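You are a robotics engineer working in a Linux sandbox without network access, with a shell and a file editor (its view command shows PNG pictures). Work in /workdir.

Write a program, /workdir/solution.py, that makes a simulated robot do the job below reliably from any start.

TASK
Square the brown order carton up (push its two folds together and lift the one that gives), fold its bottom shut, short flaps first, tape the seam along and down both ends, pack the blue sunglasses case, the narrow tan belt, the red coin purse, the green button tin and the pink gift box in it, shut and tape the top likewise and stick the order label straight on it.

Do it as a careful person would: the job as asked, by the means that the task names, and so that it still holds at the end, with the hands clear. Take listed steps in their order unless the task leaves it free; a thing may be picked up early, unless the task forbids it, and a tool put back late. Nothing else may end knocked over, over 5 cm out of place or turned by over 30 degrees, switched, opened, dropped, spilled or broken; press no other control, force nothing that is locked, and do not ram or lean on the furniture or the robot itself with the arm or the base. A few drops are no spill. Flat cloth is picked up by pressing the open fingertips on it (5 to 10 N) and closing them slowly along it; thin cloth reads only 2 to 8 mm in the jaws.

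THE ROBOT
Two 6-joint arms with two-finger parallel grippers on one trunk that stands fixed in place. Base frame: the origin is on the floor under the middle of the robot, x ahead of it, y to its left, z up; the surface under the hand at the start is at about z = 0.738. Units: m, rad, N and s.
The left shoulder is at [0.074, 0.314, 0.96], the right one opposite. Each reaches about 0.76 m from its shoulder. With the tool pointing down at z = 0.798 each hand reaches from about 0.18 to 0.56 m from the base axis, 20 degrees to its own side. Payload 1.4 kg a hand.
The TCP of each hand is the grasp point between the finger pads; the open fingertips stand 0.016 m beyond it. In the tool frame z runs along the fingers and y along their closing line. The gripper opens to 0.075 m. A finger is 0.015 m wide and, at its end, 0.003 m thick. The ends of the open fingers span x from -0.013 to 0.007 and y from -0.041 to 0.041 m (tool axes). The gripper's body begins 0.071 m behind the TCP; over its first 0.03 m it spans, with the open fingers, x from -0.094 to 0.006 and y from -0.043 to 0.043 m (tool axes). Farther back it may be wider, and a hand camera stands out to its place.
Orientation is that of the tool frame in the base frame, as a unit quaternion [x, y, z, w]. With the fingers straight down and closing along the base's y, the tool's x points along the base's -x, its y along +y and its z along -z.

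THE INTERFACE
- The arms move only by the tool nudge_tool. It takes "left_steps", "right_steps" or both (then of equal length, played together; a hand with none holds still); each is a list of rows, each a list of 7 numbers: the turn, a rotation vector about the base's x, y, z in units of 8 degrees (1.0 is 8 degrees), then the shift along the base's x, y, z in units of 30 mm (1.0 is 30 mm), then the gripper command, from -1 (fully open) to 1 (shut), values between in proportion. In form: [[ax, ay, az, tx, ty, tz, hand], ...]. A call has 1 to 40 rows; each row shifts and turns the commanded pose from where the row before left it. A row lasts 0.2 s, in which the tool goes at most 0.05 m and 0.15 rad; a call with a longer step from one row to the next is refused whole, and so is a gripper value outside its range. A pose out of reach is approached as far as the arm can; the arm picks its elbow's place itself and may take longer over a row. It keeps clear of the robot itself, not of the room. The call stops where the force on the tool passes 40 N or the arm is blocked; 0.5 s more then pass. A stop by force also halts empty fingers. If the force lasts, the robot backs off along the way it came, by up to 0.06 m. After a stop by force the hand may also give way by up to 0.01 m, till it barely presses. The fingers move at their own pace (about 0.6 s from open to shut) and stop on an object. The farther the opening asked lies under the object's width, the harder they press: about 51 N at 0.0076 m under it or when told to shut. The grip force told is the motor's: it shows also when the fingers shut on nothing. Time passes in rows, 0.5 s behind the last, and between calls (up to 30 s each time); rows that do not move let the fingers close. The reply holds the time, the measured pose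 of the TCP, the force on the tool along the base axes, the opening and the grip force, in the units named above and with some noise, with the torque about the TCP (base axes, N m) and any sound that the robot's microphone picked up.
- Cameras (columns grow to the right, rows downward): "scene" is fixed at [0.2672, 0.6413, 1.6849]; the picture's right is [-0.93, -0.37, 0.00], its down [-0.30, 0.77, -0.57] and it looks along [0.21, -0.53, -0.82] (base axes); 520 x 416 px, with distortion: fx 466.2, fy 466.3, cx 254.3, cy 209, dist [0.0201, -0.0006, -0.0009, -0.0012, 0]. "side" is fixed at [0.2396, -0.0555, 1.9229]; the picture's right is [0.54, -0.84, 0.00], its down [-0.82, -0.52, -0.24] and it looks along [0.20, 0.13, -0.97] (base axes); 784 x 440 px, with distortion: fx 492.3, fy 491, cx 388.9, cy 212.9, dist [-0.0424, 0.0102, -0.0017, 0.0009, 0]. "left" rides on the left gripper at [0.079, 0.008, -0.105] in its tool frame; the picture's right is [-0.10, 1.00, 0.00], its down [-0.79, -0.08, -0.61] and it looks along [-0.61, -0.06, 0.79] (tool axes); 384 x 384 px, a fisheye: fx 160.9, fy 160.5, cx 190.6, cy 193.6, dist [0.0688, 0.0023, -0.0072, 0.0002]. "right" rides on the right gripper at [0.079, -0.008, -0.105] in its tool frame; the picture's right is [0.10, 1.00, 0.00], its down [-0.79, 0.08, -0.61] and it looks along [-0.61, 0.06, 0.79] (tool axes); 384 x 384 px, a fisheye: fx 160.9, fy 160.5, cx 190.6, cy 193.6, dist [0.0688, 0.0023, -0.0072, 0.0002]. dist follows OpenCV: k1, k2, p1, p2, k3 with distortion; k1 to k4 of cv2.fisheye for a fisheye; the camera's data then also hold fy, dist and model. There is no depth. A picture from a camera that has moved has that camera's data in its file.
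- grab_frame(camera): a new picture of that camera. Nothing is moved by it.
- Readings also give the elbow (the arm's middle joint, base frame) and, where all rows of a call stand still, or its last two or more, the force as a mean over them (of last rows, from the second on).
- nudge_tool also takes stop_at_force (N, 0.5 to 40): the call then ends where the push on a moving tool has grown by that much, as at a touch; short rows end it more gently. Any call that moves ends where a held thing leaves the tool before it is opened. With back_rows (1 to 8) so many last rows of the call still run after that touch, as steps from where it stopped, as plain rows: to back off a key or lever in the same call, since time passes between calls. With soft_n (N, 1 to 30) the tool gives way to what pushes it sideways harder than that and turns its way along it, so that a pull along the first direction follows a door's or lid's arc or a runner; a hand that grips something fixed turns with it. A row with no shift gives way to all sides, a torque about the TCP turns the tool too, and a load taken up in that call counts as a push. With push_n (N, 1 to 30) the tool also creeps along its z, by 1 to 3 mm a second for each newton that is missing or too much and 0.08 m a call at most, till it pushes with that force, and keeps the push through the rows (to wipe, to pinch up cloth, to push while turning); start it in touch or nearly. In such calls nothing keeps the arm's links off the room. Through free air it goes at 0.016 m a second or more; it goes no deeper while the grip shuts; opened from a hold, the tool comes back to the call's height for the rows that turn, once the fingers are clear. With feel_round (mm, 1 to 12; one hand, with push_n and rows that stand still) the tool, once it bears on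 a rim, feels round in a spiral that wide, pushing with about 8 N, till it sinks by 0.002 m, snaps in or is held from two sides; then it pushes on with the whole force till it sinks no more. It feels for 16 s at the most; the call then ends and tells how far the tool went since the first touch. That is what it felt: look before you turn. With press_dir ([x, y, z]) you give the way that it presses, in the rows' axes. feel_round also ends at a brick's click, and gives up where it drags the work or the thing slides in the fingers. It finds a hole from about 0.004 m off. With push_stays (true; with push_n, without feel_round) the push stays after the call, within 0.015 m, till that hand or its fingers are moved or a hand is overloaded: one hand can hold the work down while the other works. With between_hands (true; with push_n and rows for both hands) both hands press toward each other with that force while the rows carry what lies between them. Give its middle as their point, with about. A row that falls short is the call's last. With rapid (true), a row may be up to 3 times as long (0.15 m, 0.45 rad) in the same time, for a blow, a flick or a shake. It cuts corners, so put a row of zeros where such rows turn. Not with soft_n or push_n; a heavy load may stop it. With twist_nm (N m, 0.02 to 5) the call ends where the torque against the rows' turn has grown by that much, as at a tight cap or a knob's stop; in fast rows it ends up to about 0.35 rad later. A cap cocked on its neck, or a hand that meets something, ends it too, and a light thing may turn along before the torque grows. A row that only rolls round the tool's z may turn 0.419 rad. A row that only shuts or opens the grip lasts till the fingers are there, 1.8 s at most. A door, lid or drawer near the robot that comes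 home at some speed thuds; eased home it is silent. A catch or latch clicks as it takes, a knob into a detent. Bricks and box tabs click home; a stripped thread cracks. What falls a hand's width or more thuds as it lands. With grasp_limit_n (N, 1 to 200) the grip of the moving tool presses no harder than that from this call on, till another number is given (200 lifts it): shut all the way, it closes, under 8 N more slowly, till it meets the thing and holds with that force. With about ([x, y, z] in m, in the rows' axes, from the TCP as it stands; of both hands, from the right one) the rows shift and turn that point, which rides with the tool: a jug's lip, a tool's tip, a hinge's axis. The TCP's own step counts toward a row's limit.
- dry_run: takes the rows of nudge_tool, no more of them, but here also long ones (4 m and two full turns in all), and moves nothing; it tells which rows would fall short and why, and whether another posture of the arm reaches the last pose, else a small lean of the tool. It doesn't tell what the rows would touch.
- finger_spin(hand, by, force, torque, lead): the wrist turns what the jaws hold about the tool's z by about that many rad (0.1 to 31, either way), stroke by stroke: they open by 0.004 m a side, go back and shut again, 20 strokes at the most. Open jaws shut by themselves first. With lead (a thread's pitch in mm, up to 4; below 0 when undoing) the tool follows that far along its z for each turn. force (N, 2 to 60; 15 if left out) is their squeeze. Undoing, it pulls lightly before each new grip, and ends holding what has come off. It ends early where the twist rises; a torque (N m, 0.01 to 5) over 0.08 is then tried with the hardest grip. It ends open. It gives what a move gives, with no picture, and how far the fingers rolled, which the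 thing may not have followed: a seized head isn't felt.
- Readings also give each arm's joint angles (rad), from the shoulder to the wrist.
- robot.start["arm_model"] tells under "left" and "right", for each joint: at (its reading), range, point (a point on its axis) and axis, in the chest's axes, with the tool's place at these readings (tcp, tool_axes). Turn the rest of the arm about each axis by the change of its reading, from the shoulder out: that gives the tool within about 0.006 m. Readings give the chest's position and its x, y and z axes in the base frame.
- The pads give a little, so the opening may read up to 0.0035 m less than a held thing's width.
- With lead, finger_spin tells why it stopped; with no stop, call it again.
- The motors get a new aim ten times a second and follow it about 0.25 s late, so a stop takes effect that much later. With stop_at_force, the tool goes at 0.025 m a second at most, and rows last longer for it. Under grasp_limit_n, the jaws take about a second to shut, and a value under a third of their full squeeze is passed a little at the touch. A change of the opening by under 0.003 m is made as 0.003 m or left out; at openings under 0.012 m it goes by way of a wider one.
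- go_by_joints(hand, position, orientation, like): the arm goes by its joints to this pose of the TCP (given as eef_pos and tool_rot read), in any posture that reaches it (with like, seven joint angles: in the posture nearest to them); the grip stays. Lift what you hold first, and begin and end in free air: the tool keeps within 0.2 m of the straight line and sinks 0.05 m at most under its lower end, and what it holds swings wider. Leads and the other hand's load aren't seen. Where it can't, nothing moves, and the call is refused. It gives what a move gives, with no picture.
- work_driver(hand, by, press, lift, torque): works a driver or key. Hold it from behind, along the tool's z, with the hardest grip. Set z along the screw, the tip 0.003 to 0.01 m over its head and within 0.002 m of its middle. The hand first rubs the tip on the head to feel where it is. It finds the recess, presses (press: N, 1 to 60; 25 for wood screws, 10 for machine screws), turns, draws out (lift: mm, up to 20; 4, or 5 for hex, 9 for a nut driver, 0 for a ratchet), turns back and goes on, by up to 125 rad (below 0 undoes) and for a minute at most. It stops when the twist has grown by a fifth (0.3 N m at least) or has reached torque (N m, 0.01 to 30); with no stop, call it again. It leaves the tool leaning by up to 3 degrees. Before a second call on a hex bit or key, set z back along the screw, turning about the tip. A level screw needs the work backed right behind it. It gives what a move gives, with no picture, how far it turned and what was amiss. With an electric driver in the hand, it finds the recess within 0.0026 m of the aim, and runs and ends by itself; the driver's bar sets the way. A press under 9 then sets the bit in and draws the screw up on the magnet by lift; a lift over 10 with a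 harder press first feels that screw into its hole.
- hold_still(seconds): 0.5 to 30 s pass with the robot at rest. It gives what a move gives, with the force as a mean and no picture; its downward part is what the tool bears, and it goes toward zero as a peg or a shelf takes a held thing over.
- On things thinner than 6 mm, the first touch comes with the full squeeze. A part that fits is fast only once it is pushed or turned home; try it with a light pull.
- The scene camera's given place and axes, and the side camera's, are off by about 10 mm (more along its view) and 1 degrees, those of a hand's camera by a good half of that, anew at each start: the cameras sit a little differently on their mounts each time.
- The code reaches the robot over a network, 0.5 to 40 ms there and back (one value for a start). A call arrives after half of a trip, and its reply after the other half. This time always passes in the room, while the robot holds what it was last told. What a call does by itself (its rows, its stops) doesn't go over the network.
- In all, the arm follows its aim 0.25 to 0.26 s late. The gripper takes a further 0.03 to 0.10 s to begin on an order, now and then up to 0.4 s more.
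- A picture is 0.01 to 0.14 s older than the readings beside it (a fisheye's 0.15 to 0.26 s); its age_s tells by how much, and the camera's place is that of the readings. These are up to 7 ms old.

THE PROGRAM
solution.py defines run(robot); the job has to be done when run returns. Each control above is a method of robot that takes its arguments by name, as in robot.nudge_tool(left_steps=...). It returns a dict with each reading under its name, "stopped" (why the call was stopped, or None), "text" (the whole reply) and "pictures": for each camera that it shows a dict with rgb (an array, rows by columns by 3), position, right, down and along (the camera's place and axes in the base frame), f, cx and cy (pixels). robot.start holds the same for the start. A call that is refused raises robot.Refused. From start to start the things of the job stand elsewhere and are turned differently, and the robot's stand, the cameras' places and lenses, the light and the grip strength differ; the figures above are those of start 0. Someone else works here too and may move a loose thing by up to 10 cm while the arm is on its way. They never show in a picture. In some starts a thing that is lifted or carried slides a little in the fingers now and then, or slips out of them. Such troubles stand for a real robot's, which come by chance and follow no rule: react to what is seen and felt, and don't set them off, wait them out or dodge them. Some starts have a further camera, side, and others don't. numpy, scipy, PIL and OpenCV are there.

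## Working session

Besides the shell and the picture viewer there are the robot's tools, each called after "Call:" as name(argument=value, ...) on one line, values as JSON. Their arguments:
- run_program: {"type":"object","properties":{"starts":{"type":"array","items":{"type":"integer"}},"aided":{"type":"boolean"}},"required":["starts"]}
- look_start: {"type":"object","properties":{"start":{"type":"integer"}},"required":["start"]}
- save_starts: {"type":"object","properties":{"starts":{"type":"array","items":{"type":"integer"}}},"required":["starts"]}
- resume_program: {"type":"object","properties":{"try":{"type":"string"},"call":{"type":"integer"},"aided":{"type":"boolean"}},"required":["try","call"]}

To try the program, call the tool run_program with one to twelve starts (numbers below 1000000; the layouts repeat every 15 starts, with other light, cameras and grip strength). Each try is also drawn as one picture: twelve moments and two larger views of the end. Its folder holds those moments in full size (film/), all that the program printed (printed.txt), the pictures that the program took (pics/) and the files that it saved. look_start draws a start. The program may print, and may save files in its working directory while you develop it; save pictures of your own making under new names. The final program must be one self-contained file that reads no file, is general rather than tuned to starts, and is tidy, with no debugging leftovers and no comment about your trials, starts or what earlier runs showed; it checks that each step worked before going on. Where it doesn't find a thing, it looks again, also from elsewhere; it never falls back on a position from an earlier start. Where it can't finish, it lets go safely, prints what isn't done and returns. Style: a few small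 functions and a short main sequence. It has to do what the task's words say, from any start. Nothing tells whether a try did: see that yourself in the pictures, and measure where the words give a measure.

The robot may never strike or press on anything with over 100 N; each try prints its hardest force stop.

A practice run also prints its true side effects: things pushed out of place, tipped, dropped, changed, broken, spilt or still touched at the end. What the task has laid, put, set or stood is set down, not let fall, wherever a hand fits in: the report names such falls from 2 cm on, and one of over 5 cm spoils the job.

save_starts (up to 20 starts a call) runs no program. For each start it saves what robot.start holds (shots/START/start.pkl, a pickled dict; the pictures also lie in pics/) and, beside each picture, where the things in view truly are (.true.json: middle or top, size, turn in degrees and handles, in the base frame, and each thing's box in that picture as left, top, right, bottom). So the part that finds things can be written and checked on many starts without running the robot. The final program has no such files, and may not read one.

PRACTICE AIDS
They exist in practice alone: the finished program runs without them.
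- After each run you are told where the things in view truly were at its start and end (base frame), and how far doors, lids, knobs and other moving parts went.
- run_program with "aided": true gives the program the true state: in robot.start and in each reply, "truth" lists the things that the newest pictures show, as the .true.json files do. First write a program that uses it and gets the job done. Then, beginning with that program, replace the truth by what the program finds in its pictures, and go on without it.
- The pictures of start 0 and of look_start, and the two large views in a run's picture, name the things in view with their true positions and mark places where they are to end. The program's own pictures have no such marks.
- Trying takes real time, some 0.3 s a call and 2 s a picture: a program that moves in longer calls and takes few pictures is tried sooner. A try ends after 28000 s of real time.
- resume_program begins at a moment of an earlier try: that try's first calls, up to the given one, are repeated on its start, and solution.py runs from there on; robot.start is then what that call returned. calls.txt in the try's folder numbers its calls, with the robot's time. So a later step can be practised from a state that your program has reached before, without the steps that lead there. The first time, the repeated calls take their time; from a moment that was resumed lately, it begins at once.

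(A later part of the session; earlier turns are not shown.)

```bash
cd /workdir && ls && wc -l src/*.py && cat src/30_rig.py
```

```text
__pycache__
dev.py
ed.py
exp.py
full.sh
go.sh
gom.sh
mock.py
mont.py
old
peek.sh
pics
py
rebuild.py
runs
seq.py
shots
solution.py
src
start0
tmp
tr.sh
  223 src/10_geometry.py
  154 src/20_camera.py
  262 src/25_things.py
  211 src/30_rig.py
   85 src/40_find.py
   64 src/45_grasp.py
  271 src/50_carton.py
  129 src/55_fold.py
  224 src/60_tape.py
  132 src/70_pack.py
   74 src/80_label.py
   31 src/90_main.py
 1860 total
# ---------------------------------------------------------------- moving the robot

BODY = [(shift(0, 0, 0.86), (0.29, 0.86, 0.09)), (shift(-0.02, 0, 1.3), (0.1, 0.1, 1.0)),
        *[(shift(0.06, y, 0.95), (0.1, 0.1, 0.1)) for y in (-0.3, 0.3)]]
ROOMY = 0.03
WANDER = np.array([0.6, 0.6, 0.6, 1, 1, 1])
# A held thing: the tool's pose in its frame, where the tool took it, and balls that fill it.
Load = collections.namedtuple("Load", "name width grip origin balls")


class Arms:
    """Both arms, moved by true tool poses rather than by what the motors read."""

    def __init__(self, robot):
        self.robot, self.reading = robot, robot.start
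        self.sent = {hand: self.motor_pose(hand) for hand in HANDS}
        self.pose = dict(self.sent)
        self.opening = dict.fromkeys(HANDS, WIDE)
        self.offsets = dict.fromkeys(HANDS, np.zeros(6))

    def joints(self, hand):
        return np.delete(self.reading[hand + "_joint angles"], 2)

    def motor_pose(self, hand):
        return frame(self.reading[hand + "_eef_pos"], tool_pose(hand, self.joints(hand))[:3, :3])

    def felt_pose(self, hand):
        return tool_pose(hand, solve_arm(hand, self.motor_pose(hand))[0] + self.offsets[hand])

    def force(self, hand):
        return np.array(self.reading[hand + "_wrist_force"])

    def gap(self, hand):
        return self.reading[hand + "_finger_gap"]

    def rows(self, hand, poses):
        joints = solve_arm(hand, poses)[0] - self.offsets[hand]
        sent = tool_pose(hand, np.clip(joints, LOW + 0.01, HIGH - 0.01))
        steps = difference(np.vstack([[self.sent[hand]], sent[:-1]]), sent)
        grip = np.full(len(sent), 1 - 2 * self.opening[hand] / WIDE)
        rows = np.column_stack([np.degrees(steps[:, 3:]) / 8, steps[:, :3] / 0.03, grip])
        return rows.tolist(), sent[-1]

    def play(self, paths, **options):
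        """Goes through one pose a row."""
        for first in range(0, max(map(len, paths.values())), 40):
            part = {hand: np.array(path[first:first + 40]) for hand, path in paths.items()}
            rows = {hand: self.rows(hand, part[hand]) for hand in part}
            steps = {hand + "_steps": rows[hand][0] for hand in part}
            try:
                self.reading = self.robot.nudge_tool(**steps, **options)
            except self.robot.Refused as refusal:
                raise Trouble(f"a move was refused: {refusal}") from refusal
            for hand in part:
                self.sent[hand], self.pose[hand] = rows[hand][1], part[hand][-1]
                if "now the measured" in self.reading["text"]:
                    self.sent[hand], self.pose[hand] = self.motor_pose(hand), self.felt_pose(hand)
            if self.reading["stopped"]:
                raise Trouble(f"a move was stopped: {self.reading['stopped']}")

    def move(self, ways, speed=0.15, spin=0.6):
        """Moves the hands in step and in straight lines, each through its pose or poses."""
        ways = {hand: np.vstack([[self.pose[hand]], np.reshape(way, (-1, 4, 4))])
                for hand, way in ways.items()}
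        legs = np.array([difference(way[:-1], way[1:]) for way in ways.values()])
        seconds = np.maximum(norm(legs[..., :3]) / speed, norm(legs[..., 3:]) / spin).max(0)
        counts = np.maximum(1, np.ceil(seconds / 0.2 - 0.05)).astype(int)
        self.play({hand: np.vstack([blend(*leg) for leg in zip(way, way[1:], counts)])
                   for hand, way in ways.items()})

    def arcs(self, starts, goals):
        """The rows that lead from poses to others with all joints turning evenly."""
        ends = {hand: solve_arm(hand, np.array([starts[hand], goals[hand]]))[0] for hand in goals}
        for count in itertools.count(3):
            paths = {hand: tool_pose(hand, np.linspace(*ends[hand], count)) for hand in ends}
            steps = np.array([difference(path[:-1], path[1:]) for path in paths.values()])
            if norm(steps[..., :3]).max() < 0.04 and norm(steps[..., 3:]).max() < 0.13:
                return {hand: path[1:] for hand, path in paths.items()}

    def wait(self, seconds):
        self.reading = self.robot.hold_still(seconds=seconds)

    def grip(self, hand, opening, **options):
        self.opening[hand] = opening
        self.play({hand: [self.pose[hand]] * 2}, **options)


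class Rig(Arms):
    """The arms with their cameras, and their ways round the things that these have shown."""

    def __init__(self, robot):
        super().__init__(robot)
        self.things, self.held, self.mounts, self.greens = {}, {}, {}, {}

    def carry(self, hand, name, grip, balls):
        """Notes that a hand has taken a thing; the balls are given in the thing's frame."""
        balls = np.column_stack([apply(inverse(grip), balls[:, :3]), balls[:, 3]])
        self.held[hand] = Load(name, self.gap(hand), grip, self.pose[hand], balls)

    def release(self, hand, opening):
        del self.held[hand]
        self.grip(hand, opening)

    def balls(self, hand, poses):
        in_hand = hand_balls(self.opening[hand])
        if hand in self.held:
            in_hand = np.vstack([hand_balls(self.gap(hand)), self.held[hand].balls])
        return arm_balls(hand, solve_arm(hand, np.asarray(poses))[0], in_hand)

    def look(self, *hands):
        """Pictures from arms that have come to rest, without the parts that show the robot."""
        self.wait(0.5)
        views = []
        for hand in hands:
            picture = self.robot.grab_frame(camera=hand)["pictures"][hand]
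            view = View(hand, picture, self.joints(hand))
            if self.mounts:
                view.mount, view.green = self.mounts[hand], self.greens[hand]
                view.pose = self.felt_pose(hand) @ view.mount
            for arm in HANDS:
                view.cover(*arm_balls(arm, self.joints(arm) + self.offsets[arm], hand_balls(self.gap(arm))))
            views.append(view)
        return views

    def blocks(self, but=()):
        but = [*but, *(load.name for load in self.held.values())]
        return [block for name, thing in self.things.items() if name not in but
                for block in thing.blocks()]

    def clearance(self, hand, poses, but=(), other=None):
        """The room between an arm at each pose and the robot and all things but some."""
        middles, radii = self.balls(hand, poses)
        room = distances(middles, self.blocks(but))
        room[..., 7:] = np.minimum(room[..., 7:], distances(middles[..., 7:, :], BODY))
        if other is not None:
            others, sizes = self.balls(OTHER[hand], other)
            squares = (dot(middles, middles)[..., None] + dot(others, others)[..., None, :]
                       - 2 * middles @ others.swapaxes(-1, -2))
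            room = np.minimum(room, (np.sqrt(abs(squares)) - sizes).min(-1) - 0.015)
        return (room - radii).min(-1)

    def ease(self, hand, poses, but=(), other=None):
        """The clearance, or the room in the joints where that is less."""
        return np.minimum(self.clearance(hand, poses, but, other),
                          0.12 * solve_arm(hand, np.asarray(poses))[1])

    def route(self, hand, goal):
        """Poses that lead through free air to the goal, or None."""
        def room(joints):
            return self.clearance(hand, tool_pose(hand, joints), other=self.pose[OTHER[hand]])

        def free(first, last):
            path = np.linspace(first, last, 24)
            allowed = room(ends) - 0.003 + 0.04 * norm(path[..., None, :] - ends)
            return (room(path) > np.minimum(0.025, allowed.min(-1))).all(0)

        if self.ease(hand, goal, other=self.pose[OTHER[hand]]) < 0:
            return None
        start, end = ends = solve_arm(hand, np.array([self.pose[hand], goal]))[0]
        if free(start, end):
            return [goal]
        for spread in (0.25, 0.5, 0.8, 1.2):
            stops = np.linspace(start, end, 80) + spread * RANDOM.normal(size=(80, 6)) * WANDER
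            stops = np.clip(stops, LOW + 0.15, HIGH - 0.15)
            stops = stops[(abs(solve_arm(hand, tool_pose(hand, stops))[0] - stops) < 1e-3).all(1)
                          & (solve_arm(hand, tool_pose(hand, stops))[1] > 0.1)]
            ways = itertools.product([start], stops[free(start, stops)], stops[free(stops, end)], [end])
            for way in sorted(ways, key=lambda way: norm(np.diff(way, axis=0) / WANDER).sum())[:60]:
                if free(way[1], way[2]):
                    return tool_pose(hand, way[1:])
        return None

    def go(self, hand, goals):
        """Brings a hand through free air to the first of the poses that it finds a way to."""
        for goal in np.reshape(goals, (-1, 4, 4))[:4]:
            stops = self.route(hand, goal)
            if stops is not None:
                legs = [self.arcs({hand: a}, {hand: b})[hand]
                        for a, b in zip([self.pose[hand], *stops], stops)]
                self.play({hand: np.vstack(legs)})
                return
        raise Trouble(f"the {hand} hand finds no free way")

    def go_near(self, hand, poses, costs):
        """Brings a hand to the cheapest of the poses that has room round it."""
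        lack = np.maximum(0, ROOMY - self.ease(hand, poses, other=self.pose[OTHER[hand]]))
        turned = norm(solve_arm(hand, poses)[0] - solve_arm(hand, self.pose[hand])[0])
        self.go(hand, poses[np.argsort(costs + 0.02 * turned + 30 * lack)])

    def park(self, hand):
        rest = pointing((0.3, 0.45 * SIDE[hand], 1.08), (0.7, 0, -1), Y)
        poses = rest @ twist(RANDOM.uniform(-1, 1, (300, 6)) * np.repeat([0.1, 0.5], 3))
        self.go_near(hand, poses, effort(rest, poses))

    def reach(self, goals):
        """Brings hands to poses in free air, one after the other, each making way if need be."""
        for hand, goal in goals.items():
            other = OTHER[hand]
            wanted = min(ROOMY, self.clearance(hand, goal, other=goals.get(other)) - 0.002)
            if self.clearance(hand, goal, other=self.pose[other]) < wanted:
                self.park(other)
            self.go(hand, goal)

    def aim(self, hand, target, offset):
        """Brings a hand's camera to about that offset from a point, looking at it."""
        spots = target + offset + RANDOM.normal(size=(1500, 3)) * np.linspace(0, 0.15, 1500)[:, None]
        along = unit(target - spots) + RANDOM.uniform(-0.12, 0.12, spots.shape)
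        poses = pointing(spots, along, RANDOM.normal(size=spots.shape)) @ turn(Y, 12)
        self.go_near(hand, poses @ frame(-place(self.mounts[hand])), norm(spots - target - offset))
```

```bash
cd /workdir && cat src/10_geometry.py src/45_grasp.py
```

```text
"""Sets up the order carton, packs it, tapes it and labels it, with two arms and their cameras.

Poses are 4 x 4 matrices in the base frame. Lengths are in metres; angles that are written out
are in degrees, joint angles in radians.
"""
import collections
import contextlib
import functools
import itertools

import cv2
import numpy as np
from scipy import ndimage, sparse
from scipy.spatial import ConvexHull
from scipy.spatial.transform import Rotation

LEFT, RIGHT = HANDS = ("left", "right")
SIDE, OTHER = {LEFT: 1.0, RIGHT: -1.0}, {LEFT: RIGHT, RIGHT: LEFT}
X, Y, Z = np.eye(3)
RANDOM = np.random.default_rng(0)


class Trouble(Exception):
    """A step has not worked."""


class Defeat(Exception):
    """A step has not worked in several attempts."""


# ---------------------------------------------------------------- poses

def dot(a, b):
    return (a * b).sum(-1)


def norm(v):
    return np.linalg.norm(v, axis=-1)


def unit(v):
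    v = np.asarray(v, float)
    return v / (norm(v)[..., None] + 1e-12)


def frame(origin, axes=np.eye(3)):
    pose = np.zeros(np.broadcast_shapes(np.shape(origin)[:-1], np.shape(axes)[:-2]) + (4, 4))
    pose[..., :3, :3], pose[..., :3, 3], pose[..., 3, 3] = axes, origin, 1
    return pose


def shift(x=0.0, y=0.0, z=0.0):
    return frame(np.stack(np.broadcast_arrays(x, y, z), -1))


def twist(vector):
    """The pose that is shifted by the first three numbers and turned by the last three."""
    return frame(vector[..., :3], Rotation.from_rotvec(vector[..., 3:]).as_matrix())


def turn(axis, degrees):
    cross, angle = np.cross(np.eye(3), unit(axis)), np.radians(degrees)[..., None, None]
    return frame(0 * X, np.eye(3) + np.sin(angle) * cross + (1 - np.cos(angle)) * (cross @ cross))


def pointing(origin, along, across):
    """The pose whose z runs along `along` and whose y lies nearest to `across`."""
    z = unit(along)
    x = unit(np.cross(across, z))
    return frame(origin, np.stack([x, np.cross(z, x), z], -1))


def inverse(pose):
    return np.linalg.inv(pose)


def place(pose):
    return pose[..., :3, 3]


def heading(pose):
    return 90 - np.degrees(np.arctan2(pose[0, 0], pose[1, 0]))


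def apply(pose, points):
    origin = place(pose) if pose.ndim == 2 else place(pose)[..., None, :]
    return np.asarray(points, float) @ pose[..., :3, :3].swapaxes(-1, -2) + origin


def difference(start, end):
    """The shift and the rotation vector, in base axes, that lead from one pose to another."""
    spin = Rotation.from_matrix(end[..., :3, :3] @ start[..., :3, :3].swapaxes(-1, -2))
    return np.concatenate([place(end) - place(start), spin.as_rotvec()], -1)


def effort(start, end):
    """How far apart poses are, a radian counting as 0.15 m."""
    step = difference(start, end)
    return norm(step[..., :3]) + 0.15 * norm(step[..., 3:])


def blend(start, end, count):
    """So many even steps from one pose to another."""
    steps = twist(difference(start, end) * np.arange(1, count + 1)[:, None] / count)
    return frame(place(start) + place(steps), steps[:, :3, :3] @ start[:3, :3])


def search(cost, usual, spread, rounds=500):
    """The values within a spread of the usual ones that cost least; straying costs a little."""
    best, least = np.zeros(len(usual)), cost(*usual)
    for scale in np.geomspace(1, 0.03, rounds):
        trial = np.clip(best + scale * RANDOM.normal(size=len(best)), -1, 1)
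        price = cost(*(usual + trial * spread)) + 0.002 * trial @ trial
        if price < least:
            best, least = trial, price
    return usual + best * spread


# ---------------------------------------------------------------- the arm

LOW = np.array([-2.583, -1.536, 0.035, -1.536, 0.035, -2.059])
HIGH = np.array([3.019, 2.059, 3.054, 1.536, 3.107, 2.059])
UPPER_ARM, FOREARM, ELBOW_KINK, WRIST, HAND, CRANK = 0.264, 0.2522, 0.2402, 0.0739, 0.1663, 0.044
STIFFNESS = np.array([295.0, 270.0, 270.0, 15.5, 13.0, 10.5])
WIDE = 0.075
FINGERTIP = shift(-0.003, 0, 0.016)


def arm_base(hand):
    return np.array([0.06, 0.3 * SIDE[hand], 0.96])


def arm_plane(bearing):
    outward = np.stack([np.cos(bearing), np.sin(bearing), 0 * bearing], -1)
    return outward, np.cross(Z, outward)


def mix(angle, first, second):
    return np.cos(angle)[..., None] * first + np.sin(angle)[..., None] * second


def arm_links(hand, joints):
    """The places of shoulder, elbow, both wrist joints and the wrist motor; the tool's pose."""
    q, side = np.moveaxis(np.asarray(joints, float), -1, 0), SIDE[hand]
    outward, normal = arm_plane(-side * q[0])
    pitch = q[1] + q[2] + q[3]
    shoulder = arm_base(hand) + 0.02 * outward
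    elbow = shoulder + UPPER_ARM * mix(q[1], Z, outward)
    bend = elbow + FOREARM * mix(q[1] + q[2] - ELBOW_KINK, Z, outward)
    wrist = bend + WRIST * mix(pitch, Z, outward)
    z = mix(side * (q[4] - np.pi / 2), mix(pitch, Z, outward), normal)
    unrolled = mix(pitch, outward, -Z)
    x = mix(-side * q[5], unrolled, np.cross(z, unrolled))
    tool = frame(wrist + HAND * z + CRANK * x, np.stack([x, np.cross(z, x), z], -1))
    return shoulder, elbow, bend, wrist, wrist - 0.05 * unrolled, tool


def tool_pose(hand, joints):
    return arm_links(hand, joints)[-1]


def solve_arm(hand, pose):
    """The joint angles for tool poses, and the room to the nearest limit (below 0: too far)."""
    side, x, z = SIDE[hand], pose[..., :3, 0], pose[..., :3, 2]
    wrist = place(pose) - HAND * z - CRANK * x - arm_base(hand)
    bearing = np.arctan2(wrist[..., 1], wrist[..., 0])
    outward, normal = arm_plane(bearing)
    pitch = (np.arctan2(dot(z, outward), z[..., 2]) + 0.5) % (2 * np.pi) - 0.5
    far = dot(wrist, outward) - 0.02 - WRIST * np.sin(pitch)
    high = wrist[..., 2] - WRIST * np.cos(pitch)
    stretch = (far ** 2 + high ** 2 - UPPER_ARM ** 2 - FOREARM ** 2) / (2 * UPPER_ARM * FOREARM)
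    bend = np.arccos(np.clip(stretch, -1, 1))
    lean = np.arctan2(far, high) - np.arctan2(FOREARM * np.sin(bend),
                                              UPPER_ARM + FOREARM * np.cos(bend))
    unrolled = mix(pitch, outward, -Z)
    roll = np.arctan2(dot(x, np.cross(z, unrolled)), dot(x, unrolled))
    swing = np.arcsin(np.clip(dot(z, normal), -1, 1))
    joints = np.stack([-side * bearing, lean, bend + ELBOW_KINK, pitch - lean - bend - ELBOW_KINK,
                       np.pi / 2 + side * swing, -side * roll], -1)
    room = np.minimum(joints - LOW, HIGH - joints).min(-1)
    return joints, np.minimum(room, 2 * (0.98 - stretch))


def joint_rates(hand, joints, point=FINGERTIP):
    """How a frame that rides on the tool shifts and turns with each joint."""
    return difference(tool_pose(hand, joints) @ point,
                      tool_pose(hand, joints + 1e-5 * np.eye(6)) @ point) / 1e-5


def bearing_on(hand, pose, force, point=FINGERTIP):
    """The pose to ask for, so that the soft arm stands at `pose` and pushes with `force`."""
    joints = solve_arm(hand, pose)[0]
    give = joint_rates(hand, joints, point)[:, :3] @ force / STIFFNESS
    return tool_pose(hand, joints + give) @ inverse(tool_pose(hand, joints)) @ pose


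def beads(start, end, count):
    """Balls (x, y, z, radius) in a line."""
    return np.linspace(start, end, count)


def hand_balls(gap):
    """Balls that fill a hand, in its tool frame."""
    finger = np.vstack([beads((0.004, 0.002, 0.013, 0.003), (-0.006, 0.012, -0.05, 0.013), 6),
                        beads((-0.01, 0.002, 0.013, 0.003), (-0.06, 0.012, -0.05, 0.013), 6)])
    finger[:, 1] += gap / 2
    rails = [beads((x, -0.032, -0.083, 0.013), (x, 0.032, -0.083, 0.013), 4)
             for x in (-0.082, -0.006)]
    return np.vstack([finger, finger * [1, -1, 1, 1], *rails,
                      beads((-CRANK, 0, -0.1, 0.033), (-CRANK, 0, -0.16, 0.033), 3),
                      beads((0, 0, -0.14, 0.012), (0.06, 0, -0.13, 0.012), 4),
                      [(0.086, 0, -0.118, 0.026)]])


def arm_balls(hand, joints, in_hand):
    """The middles and radii of balls that fill an arm; `in_hand` are those on its tool."""
    *links, tool = arm_links(hand, joints)
    stations = np.r_[np.linspace(0.25, 2, 10), 3, 4]
    weights = np.array([np.interp(stations, range(5), row) for row in np.eye(5)]).T
    middles = np.concatenate([weights @ np.stack(links, -2), apply(tool, in_hand[:, :3])], -2)
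    return middles, np.r_[weights @ [0.045, 0.065, 0.043, 0.036, 0.04], in_hand[:, 3]]


# ---------------------------------------------------------------- taking hold of things

BACK = shift(z=-0.08)


def gripping(point, yaw, sway, lean):
    """A tool pose at a point; the hand leans toward its camera and sways toward a finger."""
    return frame(point) @ turn(Z, yaw) @ turn(X, sway) @ turn(Y, -lean) @ DOWN


def lack(rig, hand, poses, but=(), wanted=0.015):
    """How much room an arm is short of at the tightest of the poses."""
    return max(0, wanted - np.min(rig.ease(hand, poses, but)))


def take(rig, hand, name, grip, width, squeeze=200):
    """Shuts a hand on a thing, unless a last look shows that it has been moved meanwhile."""
    thing, opening = rig.things[name], rig.opening[hand]
    rig.reach({hand: thing.pose @ grip @ BACK})
    recheck(rig, name, rig.look(hand))
    rig.move({hand: thing.pose @ grip @ [shift(z=-0.04), shift()]}, 0.08)
    rig.grip(hand, 0, grasp_limit_n=squeeze)
    if abs(rig.gap(hand) - width) > 0.004 + width / 10 or rig.gap(hand) < width / 4:
        rig.grip(hand, opening)
        raise Trouble(f"the {name} is not in the fingers")


def draw_clear(rig, hand):
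    if rig.clearance(hand, rig.pose[hand]) < 0.01:
        poses = frame(RANDOM.uniform(-0.03, 0.03, (300, 3))) @ rig.felt_pose(hand)
        rig.move({hand: poses[rig.ease(hand, poses, other=rig.pose[OTHER[hand]]).argmax()]}, 0.05)


def let_go(rig, but=None):
    """Puts back what the hands hold, notes where they have lost a thing, and draws them clear."""
    for hand, load in list(rig.held.items()):
        if rig.gap(hand) < load.width - 0.008 or "left the" in (rig.reading["stopped"] or ""):
            thing = rig.things[load.name]
            strayed = place(rig.felt_pose(hand) @ inverse(load.grip) - thing.pose)
            thing.pose = shift(*strayed[:2]) @ thing.pose
            rig.release(hand, 0.02)
    for hand in sorted(HANDS, key=lambda hand: hand in rig.held):
        draw_clear(rig, hand)
        if hand in rig.held and rig.held[hand].name != but:
            rig.reach({hand: shift(z=0.06) @ rig.held[hand].origin})
            rig.move({hand: rig.held[hand].origin}, 0.05)
            rig.release(hand, min(WIDE, rig.gap(hand) + 0.02))
            rig.move({hand: rig.pose[hand] @ BACK})


def insist(rig, step, *details):
    """Does a step, and starts it afresh if it does not work."""
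    trouble = None
    for _ in range(4):
        try:
            if trouble:
                print(f"Trying again: {trouble}.")
                let_go(rig, but="label")
            return step(rig, *details)
        except Trouble as latest:
            trouble = latest
    raise Defeat(trouble)
```

```bash
cd /workdir && cat src/60_tape.py src/70_pack.py
```

```text
# ---------------------------------------------------------------- taping

GUN_WEIGHT, GUN_CENTRE = 4.5, shift(0.03)
# The gun lies handy for the first grip, but only the second lets the wrist stand it on its roller.
FIRST_GRIP = shift(-0.058, HANDLE_Y, -0.002) @ turn(Y, -20) @ DOWN
SECOND_GRIP = shift(-0.038, HANDLE_Y, -0.002) @ turn(Y, -15) @ turn(Z, 180) @ DOWN
GUN_BALLS = np.vstack([beads((-0.14, HANDLE_Y, 0, 0.017), (-0.02, HANDLE_Y, 0, 0.017), 5),
                       np.insert(apply(ROLL, outline((0.05,), 0, count=2)), 3, 0.03, axis=1),
                       beads((0.1, -0.02, 0, 0.028), (0.13, -0.04, 0, 0.026), 2)])
# The roller's stations: its place along the seam, its height, the way the card faces there,
# the gun's lean and its push. It is eased round the corners, or the soft wrist would jump.
RAISED, BEFORE = (-END - 0.03, 0.05, -90, 22), (-END - 0.03, -0.02, -90, 5)
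FAR_END = [(-END - 0.02, -0.075, -90, 5, 0), (-END, -0.075, -90, 5, 2), (-END, -0.075, -90, 5, 11),
           (-END, -0.015, -90, 5, 11), (-END, -0.008, -90, 5, 2), (-END, 0.009, 0, 5, 0),
           (0.02 - END, 0.007, 0, 5, 0), (0.025 - END, 0, 0, 5, 9), (-0.05, 0, 0, 8, 9)]
MIDDLE = [(0.005, 0, 0, 25, 9), (0.06, 0, 0, 40, 9)]
NEAR_END = [(END - 0.02, 0, 0, 40, 9), (END - 0.005, 0, 0, 40, 2), (END + 0.002, 0.005, 90, 40, 0),
            (END + 0.005, -0.02, 90, 40, 0), (END, -0.022, 90, 41, 11), (END, -0.085, 90, 47, 11),
            (END, -0.085, 90, 47, 0), (END + 0.06, 0.04, 90, 25, 0)]
# How far the pressed roller runs sideways, beyond what the motors feel.
RUN_OUT = 0.005


def holding_gun(grip, pose, force=0 * Z):
    """The tool pose that bears the gun at a pose and pushes with its roller."""
    tool = bearing_on(RIGHT, pose @ grip, GUN_WEIGHT * Z, inverse(grip) @ GUN_CENTRE)
    return bearing_on(RIGHT, tool, force, inverse(grip) @ ROLLER)


def find_gun(rig):
    outlooks = [(RIGHT, (-0.12, y, 0.25)) for y in (-0.12, 0.04)]
    return find(rig, "tape gun", outlooks, on_table(0.11, 60), 0.55)


def lift_gun(rig, grip):
    rig.opening[RIGHT] = 0.06
    take(rig, RIGHT, "tape gun", grip, 0.021)
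    rig.carry(RIGHT, "tape gun", grip, GUN_BALLS)
    rig.move({RIGHT: holding_gun(grip, shift(z=0.012) @ rig.things["tape gun"].pose)}, 0.05)


def lay_gun(rig, goal):
    """Carries the gun low over the table from where it last lay, and lays it down."""
    gun, grip = rig.things["tape gun"], rig.held[RIGHT].grip
    way = shift(z=0.012) @ blend(gun.pose, goal, 6)
    rig.move({RIGHT: [holding_gun(grip, pose) for pose in way]}, 0.08, 0.4)
    rig.move({RIGHT: goal @ grip}, 0.03)
    rig.release(RIGHT, 0.06)
    gun.pose = goal
    rig.move({RIGHT: rig.pose[RIGHT] @ BACK})


def unhandy(rig, gun, grips):
    poses = gun @ np.array(grips)
    return lack(rig, RIGHT, np.vstack([poses, poses @ BACK]), ["tape gun", "table"], 0.02)


def turning_place(rig, start):
    """Where the gun can be laid down so that both grips are in reach."""
    def pose(x, y, yaw):
        return shift(x, y) @ start @ turn(Z, yaw - heading(start))

    def cost(*values):
        way = zip(blend(start, pose(*values), 4), (0, 0.005, 0.01, 0.02))
        return (unhandy(rig, pose(*values), [FIRST_GRIP, SECOND_GRIP])
                + sum(misplaced(rig, "tape gun", *step) for step in way))

    choices = [search(cost, (0, 0, yaw), (0.15, 0.25, 50)) for yaw in (-50, 75)]
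    return pose(*min(choices, key=lambda values: cost(*values)))


def handy_place(rig, gun):
    """The gun's pose, shifted away from the robot if the hand does not fit in between."""
    for pose in shift(np.arange(0, 0.12, 0.01)) @ gun:
        middles, radii = rig.balls(RIGHT, pose @ FIRST_GRIP)
        if (distances(middles, BODY) - radii)[7:].min() > ROOMY:
            break
    return pose


def slide_gun(rig, goal):
    """Slides the gun by its roll, for as long as it is seen far from a pose."""
    for _ in range(3):
        if norm(place(rig.things["tape gun"].pose - goal)) > 0.02:
            rig.opening[RIGHT] = 0.05
            slide(rig, "tape gun", goal, {RIGHT: place(ROLL) + 0.017 * Z}, 12)
            find_gun(rig)


def take_gun(rig, grip, other_grip):
    """Lifts the gun with a grip; where that is out of reach, the other grip turns it first."""
    gun, start = rig.things["tape gun"], find_gun(rig)
    if gun.home is None:
        gun.home = start
    if min(unhandy(rig, start, [grip]), unhandy(rig, start, [other_grip])) > 0.005:
        slide_gun(rig, handy_place(rig, start))
    if unhandy(rig, gun.pose, [grip]) > 0.015:
        lift_gun(rig, other_grip)
        lay_gun(rig, turning_place(rig, gun.pose))
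        find_gun(rig)
    lift_gun(rig, grip)


def return_gun(rig):
    gun = rig.things["tape gun"]
    take_gun(rig, FIRST_GRIP, SECOND_GRIP)
    lay_gun(rig, handy_place(rig, gun.home))
    find_gun(rig)
    slide_gun(rig, gun.home)
    if effort(gun.pose, gun.home) > 0.04:
        raise Trouble("the tape gun is not back in its place")


def gun_at(top, grip, along, height, facing, lean, push=0):
    normal = apply(turn(Y, facing), Z)
    gun = top @ frame((along, 0, height) + ROLLER_RADIUS * normal) @ turn(Y, lean) @ ON_ROLLER
    return holding_gun(grip, gun, -push * top[:3, :3] @ normal)


def taping_place(rig):
    """A free pose for the carton, turned no farther than lets the gun reach its far end."""
    for yaw in range(SEAM_HEADING, 144, -2):
        pose = free_place(rig, yaw)
        if solve_arm(RIGHT, gun_at(pose @ TOP, SECOND_GRIP, *BEFORE))[1] > 0.1:
            break
    return pose


def sight_gun(rig):
    """Looks along the seam at the carton and the raised gun, which may have slid in the fingers."""
    top = rig.things["carton"].pose @ TOP
    rig.reach({RIGHT: gun_at(top, SECOND_GRIP, *RAISED)})
    tape = rig.things["tape"] = Thing(tape_shape(), rig.felt_pose(RIGHT) @ inverse(ON_ROLLER @ SECOND_GRIP))
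    find(rig, "tape", [(LEFT, top[:3, :3] @ (0.42, 0, 0.1))], np.array([0, 0.05, 0, 0.2, 0, 0, 0]), 0.4)
    recheck(rig, "carton", tape.views)
    rig.held[RIGHT] = rig.held[RIGHT]._replace(grip=inverse(tape.pose @ ON_ROLLER) @ rig.felt_pose(RIGHT))


def tape_seam(rig):
    """Rolls tape up the far end, along the seam and down the near end, the left hand holding."""
    def holding(height, press=0, push=0.0):
        x, y, yaw, sway, lean = hold
        return fingertips(LEFT, top, (x, y, height), turn(Z, yaw) @ turn(X, sway) @ turn(Y, -lean),
                          (push, 0, -press))

    def crowding(*values):
        hold[:] = values
        return max(0, ROOMY - rig.ease(LEFT, holding(0.003), ["carton"], late).min())

    def roll_to(station, held):
        """Goes to a station; where the roller hangs on a corner, it is lifted off a little."""
        along, height, facing, _, push = station
        face = shift(along, 0, height) @ turn(Y, facing) @ shift(z=ROLLER_RADIUS)
        for lift in (0, 0.005, 0.01, 0.015):
            ways = {RIGHT: gun_at(track @ frame(trim + lift * face[:3, 2]), grip, *station)}
            if held:
                ways[LEFT] = holding(0, 20, 0.45 * push * facing / 90)
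            rig.move(ways, 0.04, 0.25)
            miss = place(inverse(track @ face) @ rig.felt_pose(RIGHT) @ inverse(grip) @ ROLLER)
            if push or miss[0] > -0.009:
                break
        return miss

    def roll(stations, held):
        """Keeps the roller on its track through the stations. Tells whether tape came off."""
        sounds = ""
        for station in stations:
            miss = roll_to(station, held)
            trim[:] = np.clip(trim - 0.6 * miss, -0.015, 0.015) * (not station[2], 1, 0)
            track[2, 3] += miss[2] * (station in MIDDLE)
            sounds += str(rig.reading.get("heard"))
        return "rip" in sounds

    top, grip = rig.things["carton"].pose @ TOP, rig.held[RIGHT].grip
    track, trim, hold = top @ shift(0, -RUN_OUT), np.zeros(3), [0.06, 0, 180, 0, 40]
    late = np.array([gun_at(top, grip, *station[:4]) for station in (MIDDLE[-1], *NEAR_END)])
    rig.opening[LEFT] = WIDE
    rig.reach({LEFT: holding(0.075), RIGHT: gun_at(top, grip, *BEFORE)})
    rig.move({LEFT: [holding(0, 6), holding(0, 20)]}, 0.04)
    roll(FAR_END, True)
    rig.move({LEFT: [holding(0), holding(0) @ shift(z=-0.06)]}, 0.06)
    rig.opening[LEFT] = 0
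    rig.park(LEFT)
    caught = roll(MIDDLE, False)
    hold[:] = search(crowding, (-0.025, -0.048, 150, -26, 30), (0.075, 0.024, 90, 9, 14))
    rig.go(LEFT, holding(0.06))
    rig.move({LEFT: [holding(0), holding(0, 20)]}, 0.05)
    roll(NEAR_END, True)
    rig.move({LEFT: [holding(0), holding(0.06)]}, 0.04)
    if not caught:
        raise Trouble("the tape has not caught")


def use_gun(rig, lower):
    """Fetches the gun, runs it over the carton and lays it down again."""
    if rig.things.pop("tape", None):  # A run that was broken off may have shut the flaps.
        has_become(rig, carton_shape(lower, SHUT), rig.things["carton"].pose)
    bring_carton(rig, taping_place(rig), 0.015, lower == SHUT)
    take_gun(rig, SECOND_GRIP, FIRST_GRIP)
    raised = shift(z=0.06) @ rig.things["tape gun"].pose
    rig.move({RIGHT: holding_gun(SECOND_GRIP, raised)})
    sight_gun(rig)
    tape_seam(rig)
    del rig.things["tape"]
    rig.things["carton"].shape = carton_shape(lower, SHUT)
    rig.reach({RIGHT: holding_gun(rig.held[RIGHT].grip, raised)})
    lay_gun(rig, rig.things["tape gun"].pose)


def tape_shut(rig, lower):
    """Tapes the carton's upper end, and checks the seam and both ends with the gun put away."""
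    insist(rig, use_gun, lower)
    insist(rig, return_gun)
    insist(rig, bring_carton, facing_place(rig), 0.03, True)
    top, seam, tails = rig.things["carton"].pose @ TOP, 0, []
    for hand in HANDS:
        edge = top @ turn(Z, 90 - 90 * SIDE[hand]) @ shift(END)
        view, = insist(rig, look_at, edge, [(hand, edge[:3, :3] @ (0.13, 0, 0.15))])
        seam = np.maximum(seam, contrast(view, top, 0.008 - END, END - 0.008))
        tails.extend(contrast(view, edge @ turn(Y, 90), 0.008, 0.056))
    if np.sum(np.r_[seam, tails] < 0.14) > 2:
        raise Trouble("the tape has gaps")


# ---------------------------------------------------------------- packing

EASY_REACH, GRIP_HEIGHT, HOVER = 0.43, 0.022, 0.025
FLOOR = shift(z=0.0065 - WALL / 2)
# Where each thing goes on the carton's floor. The left end stays free for its flap to swing in.
SLOTS = {"sunglasses case": (-0.028, -0.04, 0), "belt": (-0.062, 0.036, 0),
         "gift box": (0.002, 0.038, 0), "button tin": (-0.062, 0.036, 0.028),
         "coin purse": (-0.028, -0.04, 0.034)}


def find_tray(rig):
    outlooks = [(LEFT, offset) for offset in ((-0.2, 0.1, 0.25), (0, -0.2, 0.25), (-0.05, 0, 0.3))]
    return find(rig, "tray", outlooks, on_table(0.11, 30), 0.5)


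def find_goods(rig):
    """Finds the tray afresh, and the things on it."""
    tray, floor = rig.things["tray"], find_tray(rig) @ shift(z=TRAY_FLOOR)
    tray.shape = tray_shape(laden=False)
    for name, good in GOODS.items():
        rig.things[name] = Thing(good_shape(*good), floor)
        spot(rig.things[name], tray.views, on_table(0.12, 90), 0.35, 4000)


def drag_tray(rig, goal):
    """Pinches the tray's rim and slides the tray to a pose."""
    tray = rig.things["tray"]
    grips = np.array([gripping(point, quarter + 90 * (abs(point[0]) > 0.1), 0, lean)
                      for point in np.delete(outline(TRAY, 0.019, grown=-0.002), np.s_[::6], 0)
                      for quarter in (0, 180) for lean in (0, 12, 25)])
    rig.opening[LEFT] = 0.03
    poses = np.array([tray.pose @ grips, goal @ grips])
    ease = rig.ease(LEFT, np.vstack([poses, poses @ BACK]), ["tray", "table", *GOODS]).min(0)
    ease = np.minimum(ease, rig.clearance(LEFT, poses[0], ["tray", "table"]) + 0.005)
    grip = grips[(np.minimum(ease, 0.02) - 0.02 * grips[:, 2, 2]).argmax()]
    take(rig, LEFT, "tray", grip, 0.003, 30)
    rig.move({LEFT: goal @ grip}, 0.04)
    rig.grip(LEFT, 0.02)
    rig.move({LEFT: goal @ grip @ BACK})
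    tray.pose = goal


def near_place(rig):
    """Where the tray is out of the way, and near enough to take things from it from above."""
    def pose(x, y):
        return shift(x, y) @ rig.things["tray"].pose

    def cost(*values):
        too_far = norm((place(pose(*values)) - arm_base(LEFT))[:2]) - EASY_REACH
        return 0.3 * max(0, too_far) + misplaced(rig, "tray", pose(*values), but=GOODS)

    return pose(*search(cost, (0, 0), (0.25, 0.25)))


def fetch_tray(rig):
    tray = rig.things["tray"]
    rig.park(RIGHT)
    find_goods(rig)
    if tray.home is None:
        tray.home = tray.pose
    goal = near_place(rig)
    if effort(tray.pose, goal) > 0.03:
        drag_tray(rig, goal)
        find_goods(rig)
    if norm(place(tray.pose - goal)) > 0.035:
        raise Trouble("the tray has not come near")


def return_tray(rig):
    for tolerance in (0.02, 0.03, 0.04):
        if effort(find_tray(rig), rig.things["tray"].home) < tolerance:
            return
        drag_tray(rig, rig.things["tray"].home)
    raise Trouble("the tray is not back in its place")


def plan_grip(rig, name, lean):
    """A grip on one of the goods, in its frame, that leans about so much."""
    def grip(yaw, sway, lean):
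        return gripping(GRIP_HEIGHT * Z, yaw, sway, lean)

    def cost(*values):
        pose = rig.things[name].pose @ grip(*values)
        return (lack(rig, LEFT, [pose, pose @ BACK], [name, "tray", "table"], 0.012)
                + 0.0001 * (abs(values[1]) + abs(values[2] - lean)))

    plan = GOODS[name][1]
    choices = [search(cost, (yaw, 0, lean), (45 if len(plan) == 1 else 4, 10, 45 - lean), 150)
               for yaw in range(0, 360, 90 if plan[0] == plan[-1] else 180)]
    return grip(*min(choices, key=lambda values: cost(*values)))


def way_into_carton(rig, slot):
    """Tool poses from above the flaps to just over a slot; the arm has to lean more, the higher it is."""
    def pose(height, x, y, *angles):
        return carton.pose @ FLOOR @ gripping((x, y, height + GRIP_HEIGHT), *angles)

    def cost(*values):
        poses = np.array([pose(height - lower, *values) for lower in (0, 0 if way else HOVER)])
        wrist_motor = arm_links(LEFT, solve_arm(LEFT, poses)[0])[4]
        return max(lack(rig, LEFT, poses, ["table"]), 0.064 - distances(wrist_motor, carton.blocks()).min())

    carton, values, way = rig.things["carton"], (*slot[:2], 180, 0, -400 * slot[0]), []
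    for height in np.linspace(slot[2] + HOVER, 0.225, 6):
        values = search(cost, values, (0.025, 0.02, 15, 12, 15) if way else (0, 0, 18, 12, 10), 250)
        way.insert(0, pose(height, *values))
    return np.array(way)


def pack(rig, name):
    """Takes one of the goods and sets it down in its slot."""
    good, width = rig.things[name], GOODS[name][1][-1]
    find(rig, name, [(LEFT, (-0.14, 0.07, 0.19)), (LEFT, (-0.03, -0.14, 0.2))], on_table(0.11, 90), 0.4)
    rig.opening[LEFT] = width
    slanted = way_into_carton(rig, SLOTS[name])[-1]
    rig.opening[LEFT] = WIDE
    grip = plan_grip(rig, name, np.degrees(np.arcsin(-slanted[2, 0])))
    take(rig, LEFT, name, grip, width, 20)
    rig.carry(LEFT, name, grip, np.insert(good.edges(), 3, 0, axis=1))
    rig.move({LEFT: [shift(z=0.015) @ rig.pose[LEFT], shift(z=0.015) @ rig.pose[LEFT] @ BACK]}, 0.08)
    rig.reach({LEFT: way_into_carton(rig, SLOTS[name])[0]})
    find(rig, "carton", [(RIGHT, (-0.08, -0.33, 0.27)), (LEFT, None)], on_table(0.11, 25), 0.5)
    way = way_into_carton(rig, SLOTS[name])
    lowest = apply(inverse(rig.things["carton"].pose @ FLOOR) @ way[-1] @ inverse(grip), good.edges())
    rig.move({LEFT: [*way, shift(z=SLOTS[name][2] + 0.002 - lowest[:, 2].min()) @ way[-1]]}, 0.06)
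    if rig.gap(LEFT) < 0.01:
        raise Trouble(f"the {name} has slipped out")
    rig.release(LEFT, width + 0.012)
    rig.move({LEFT: way[::-1]}, 0.1)
    del rig.things[name]
```

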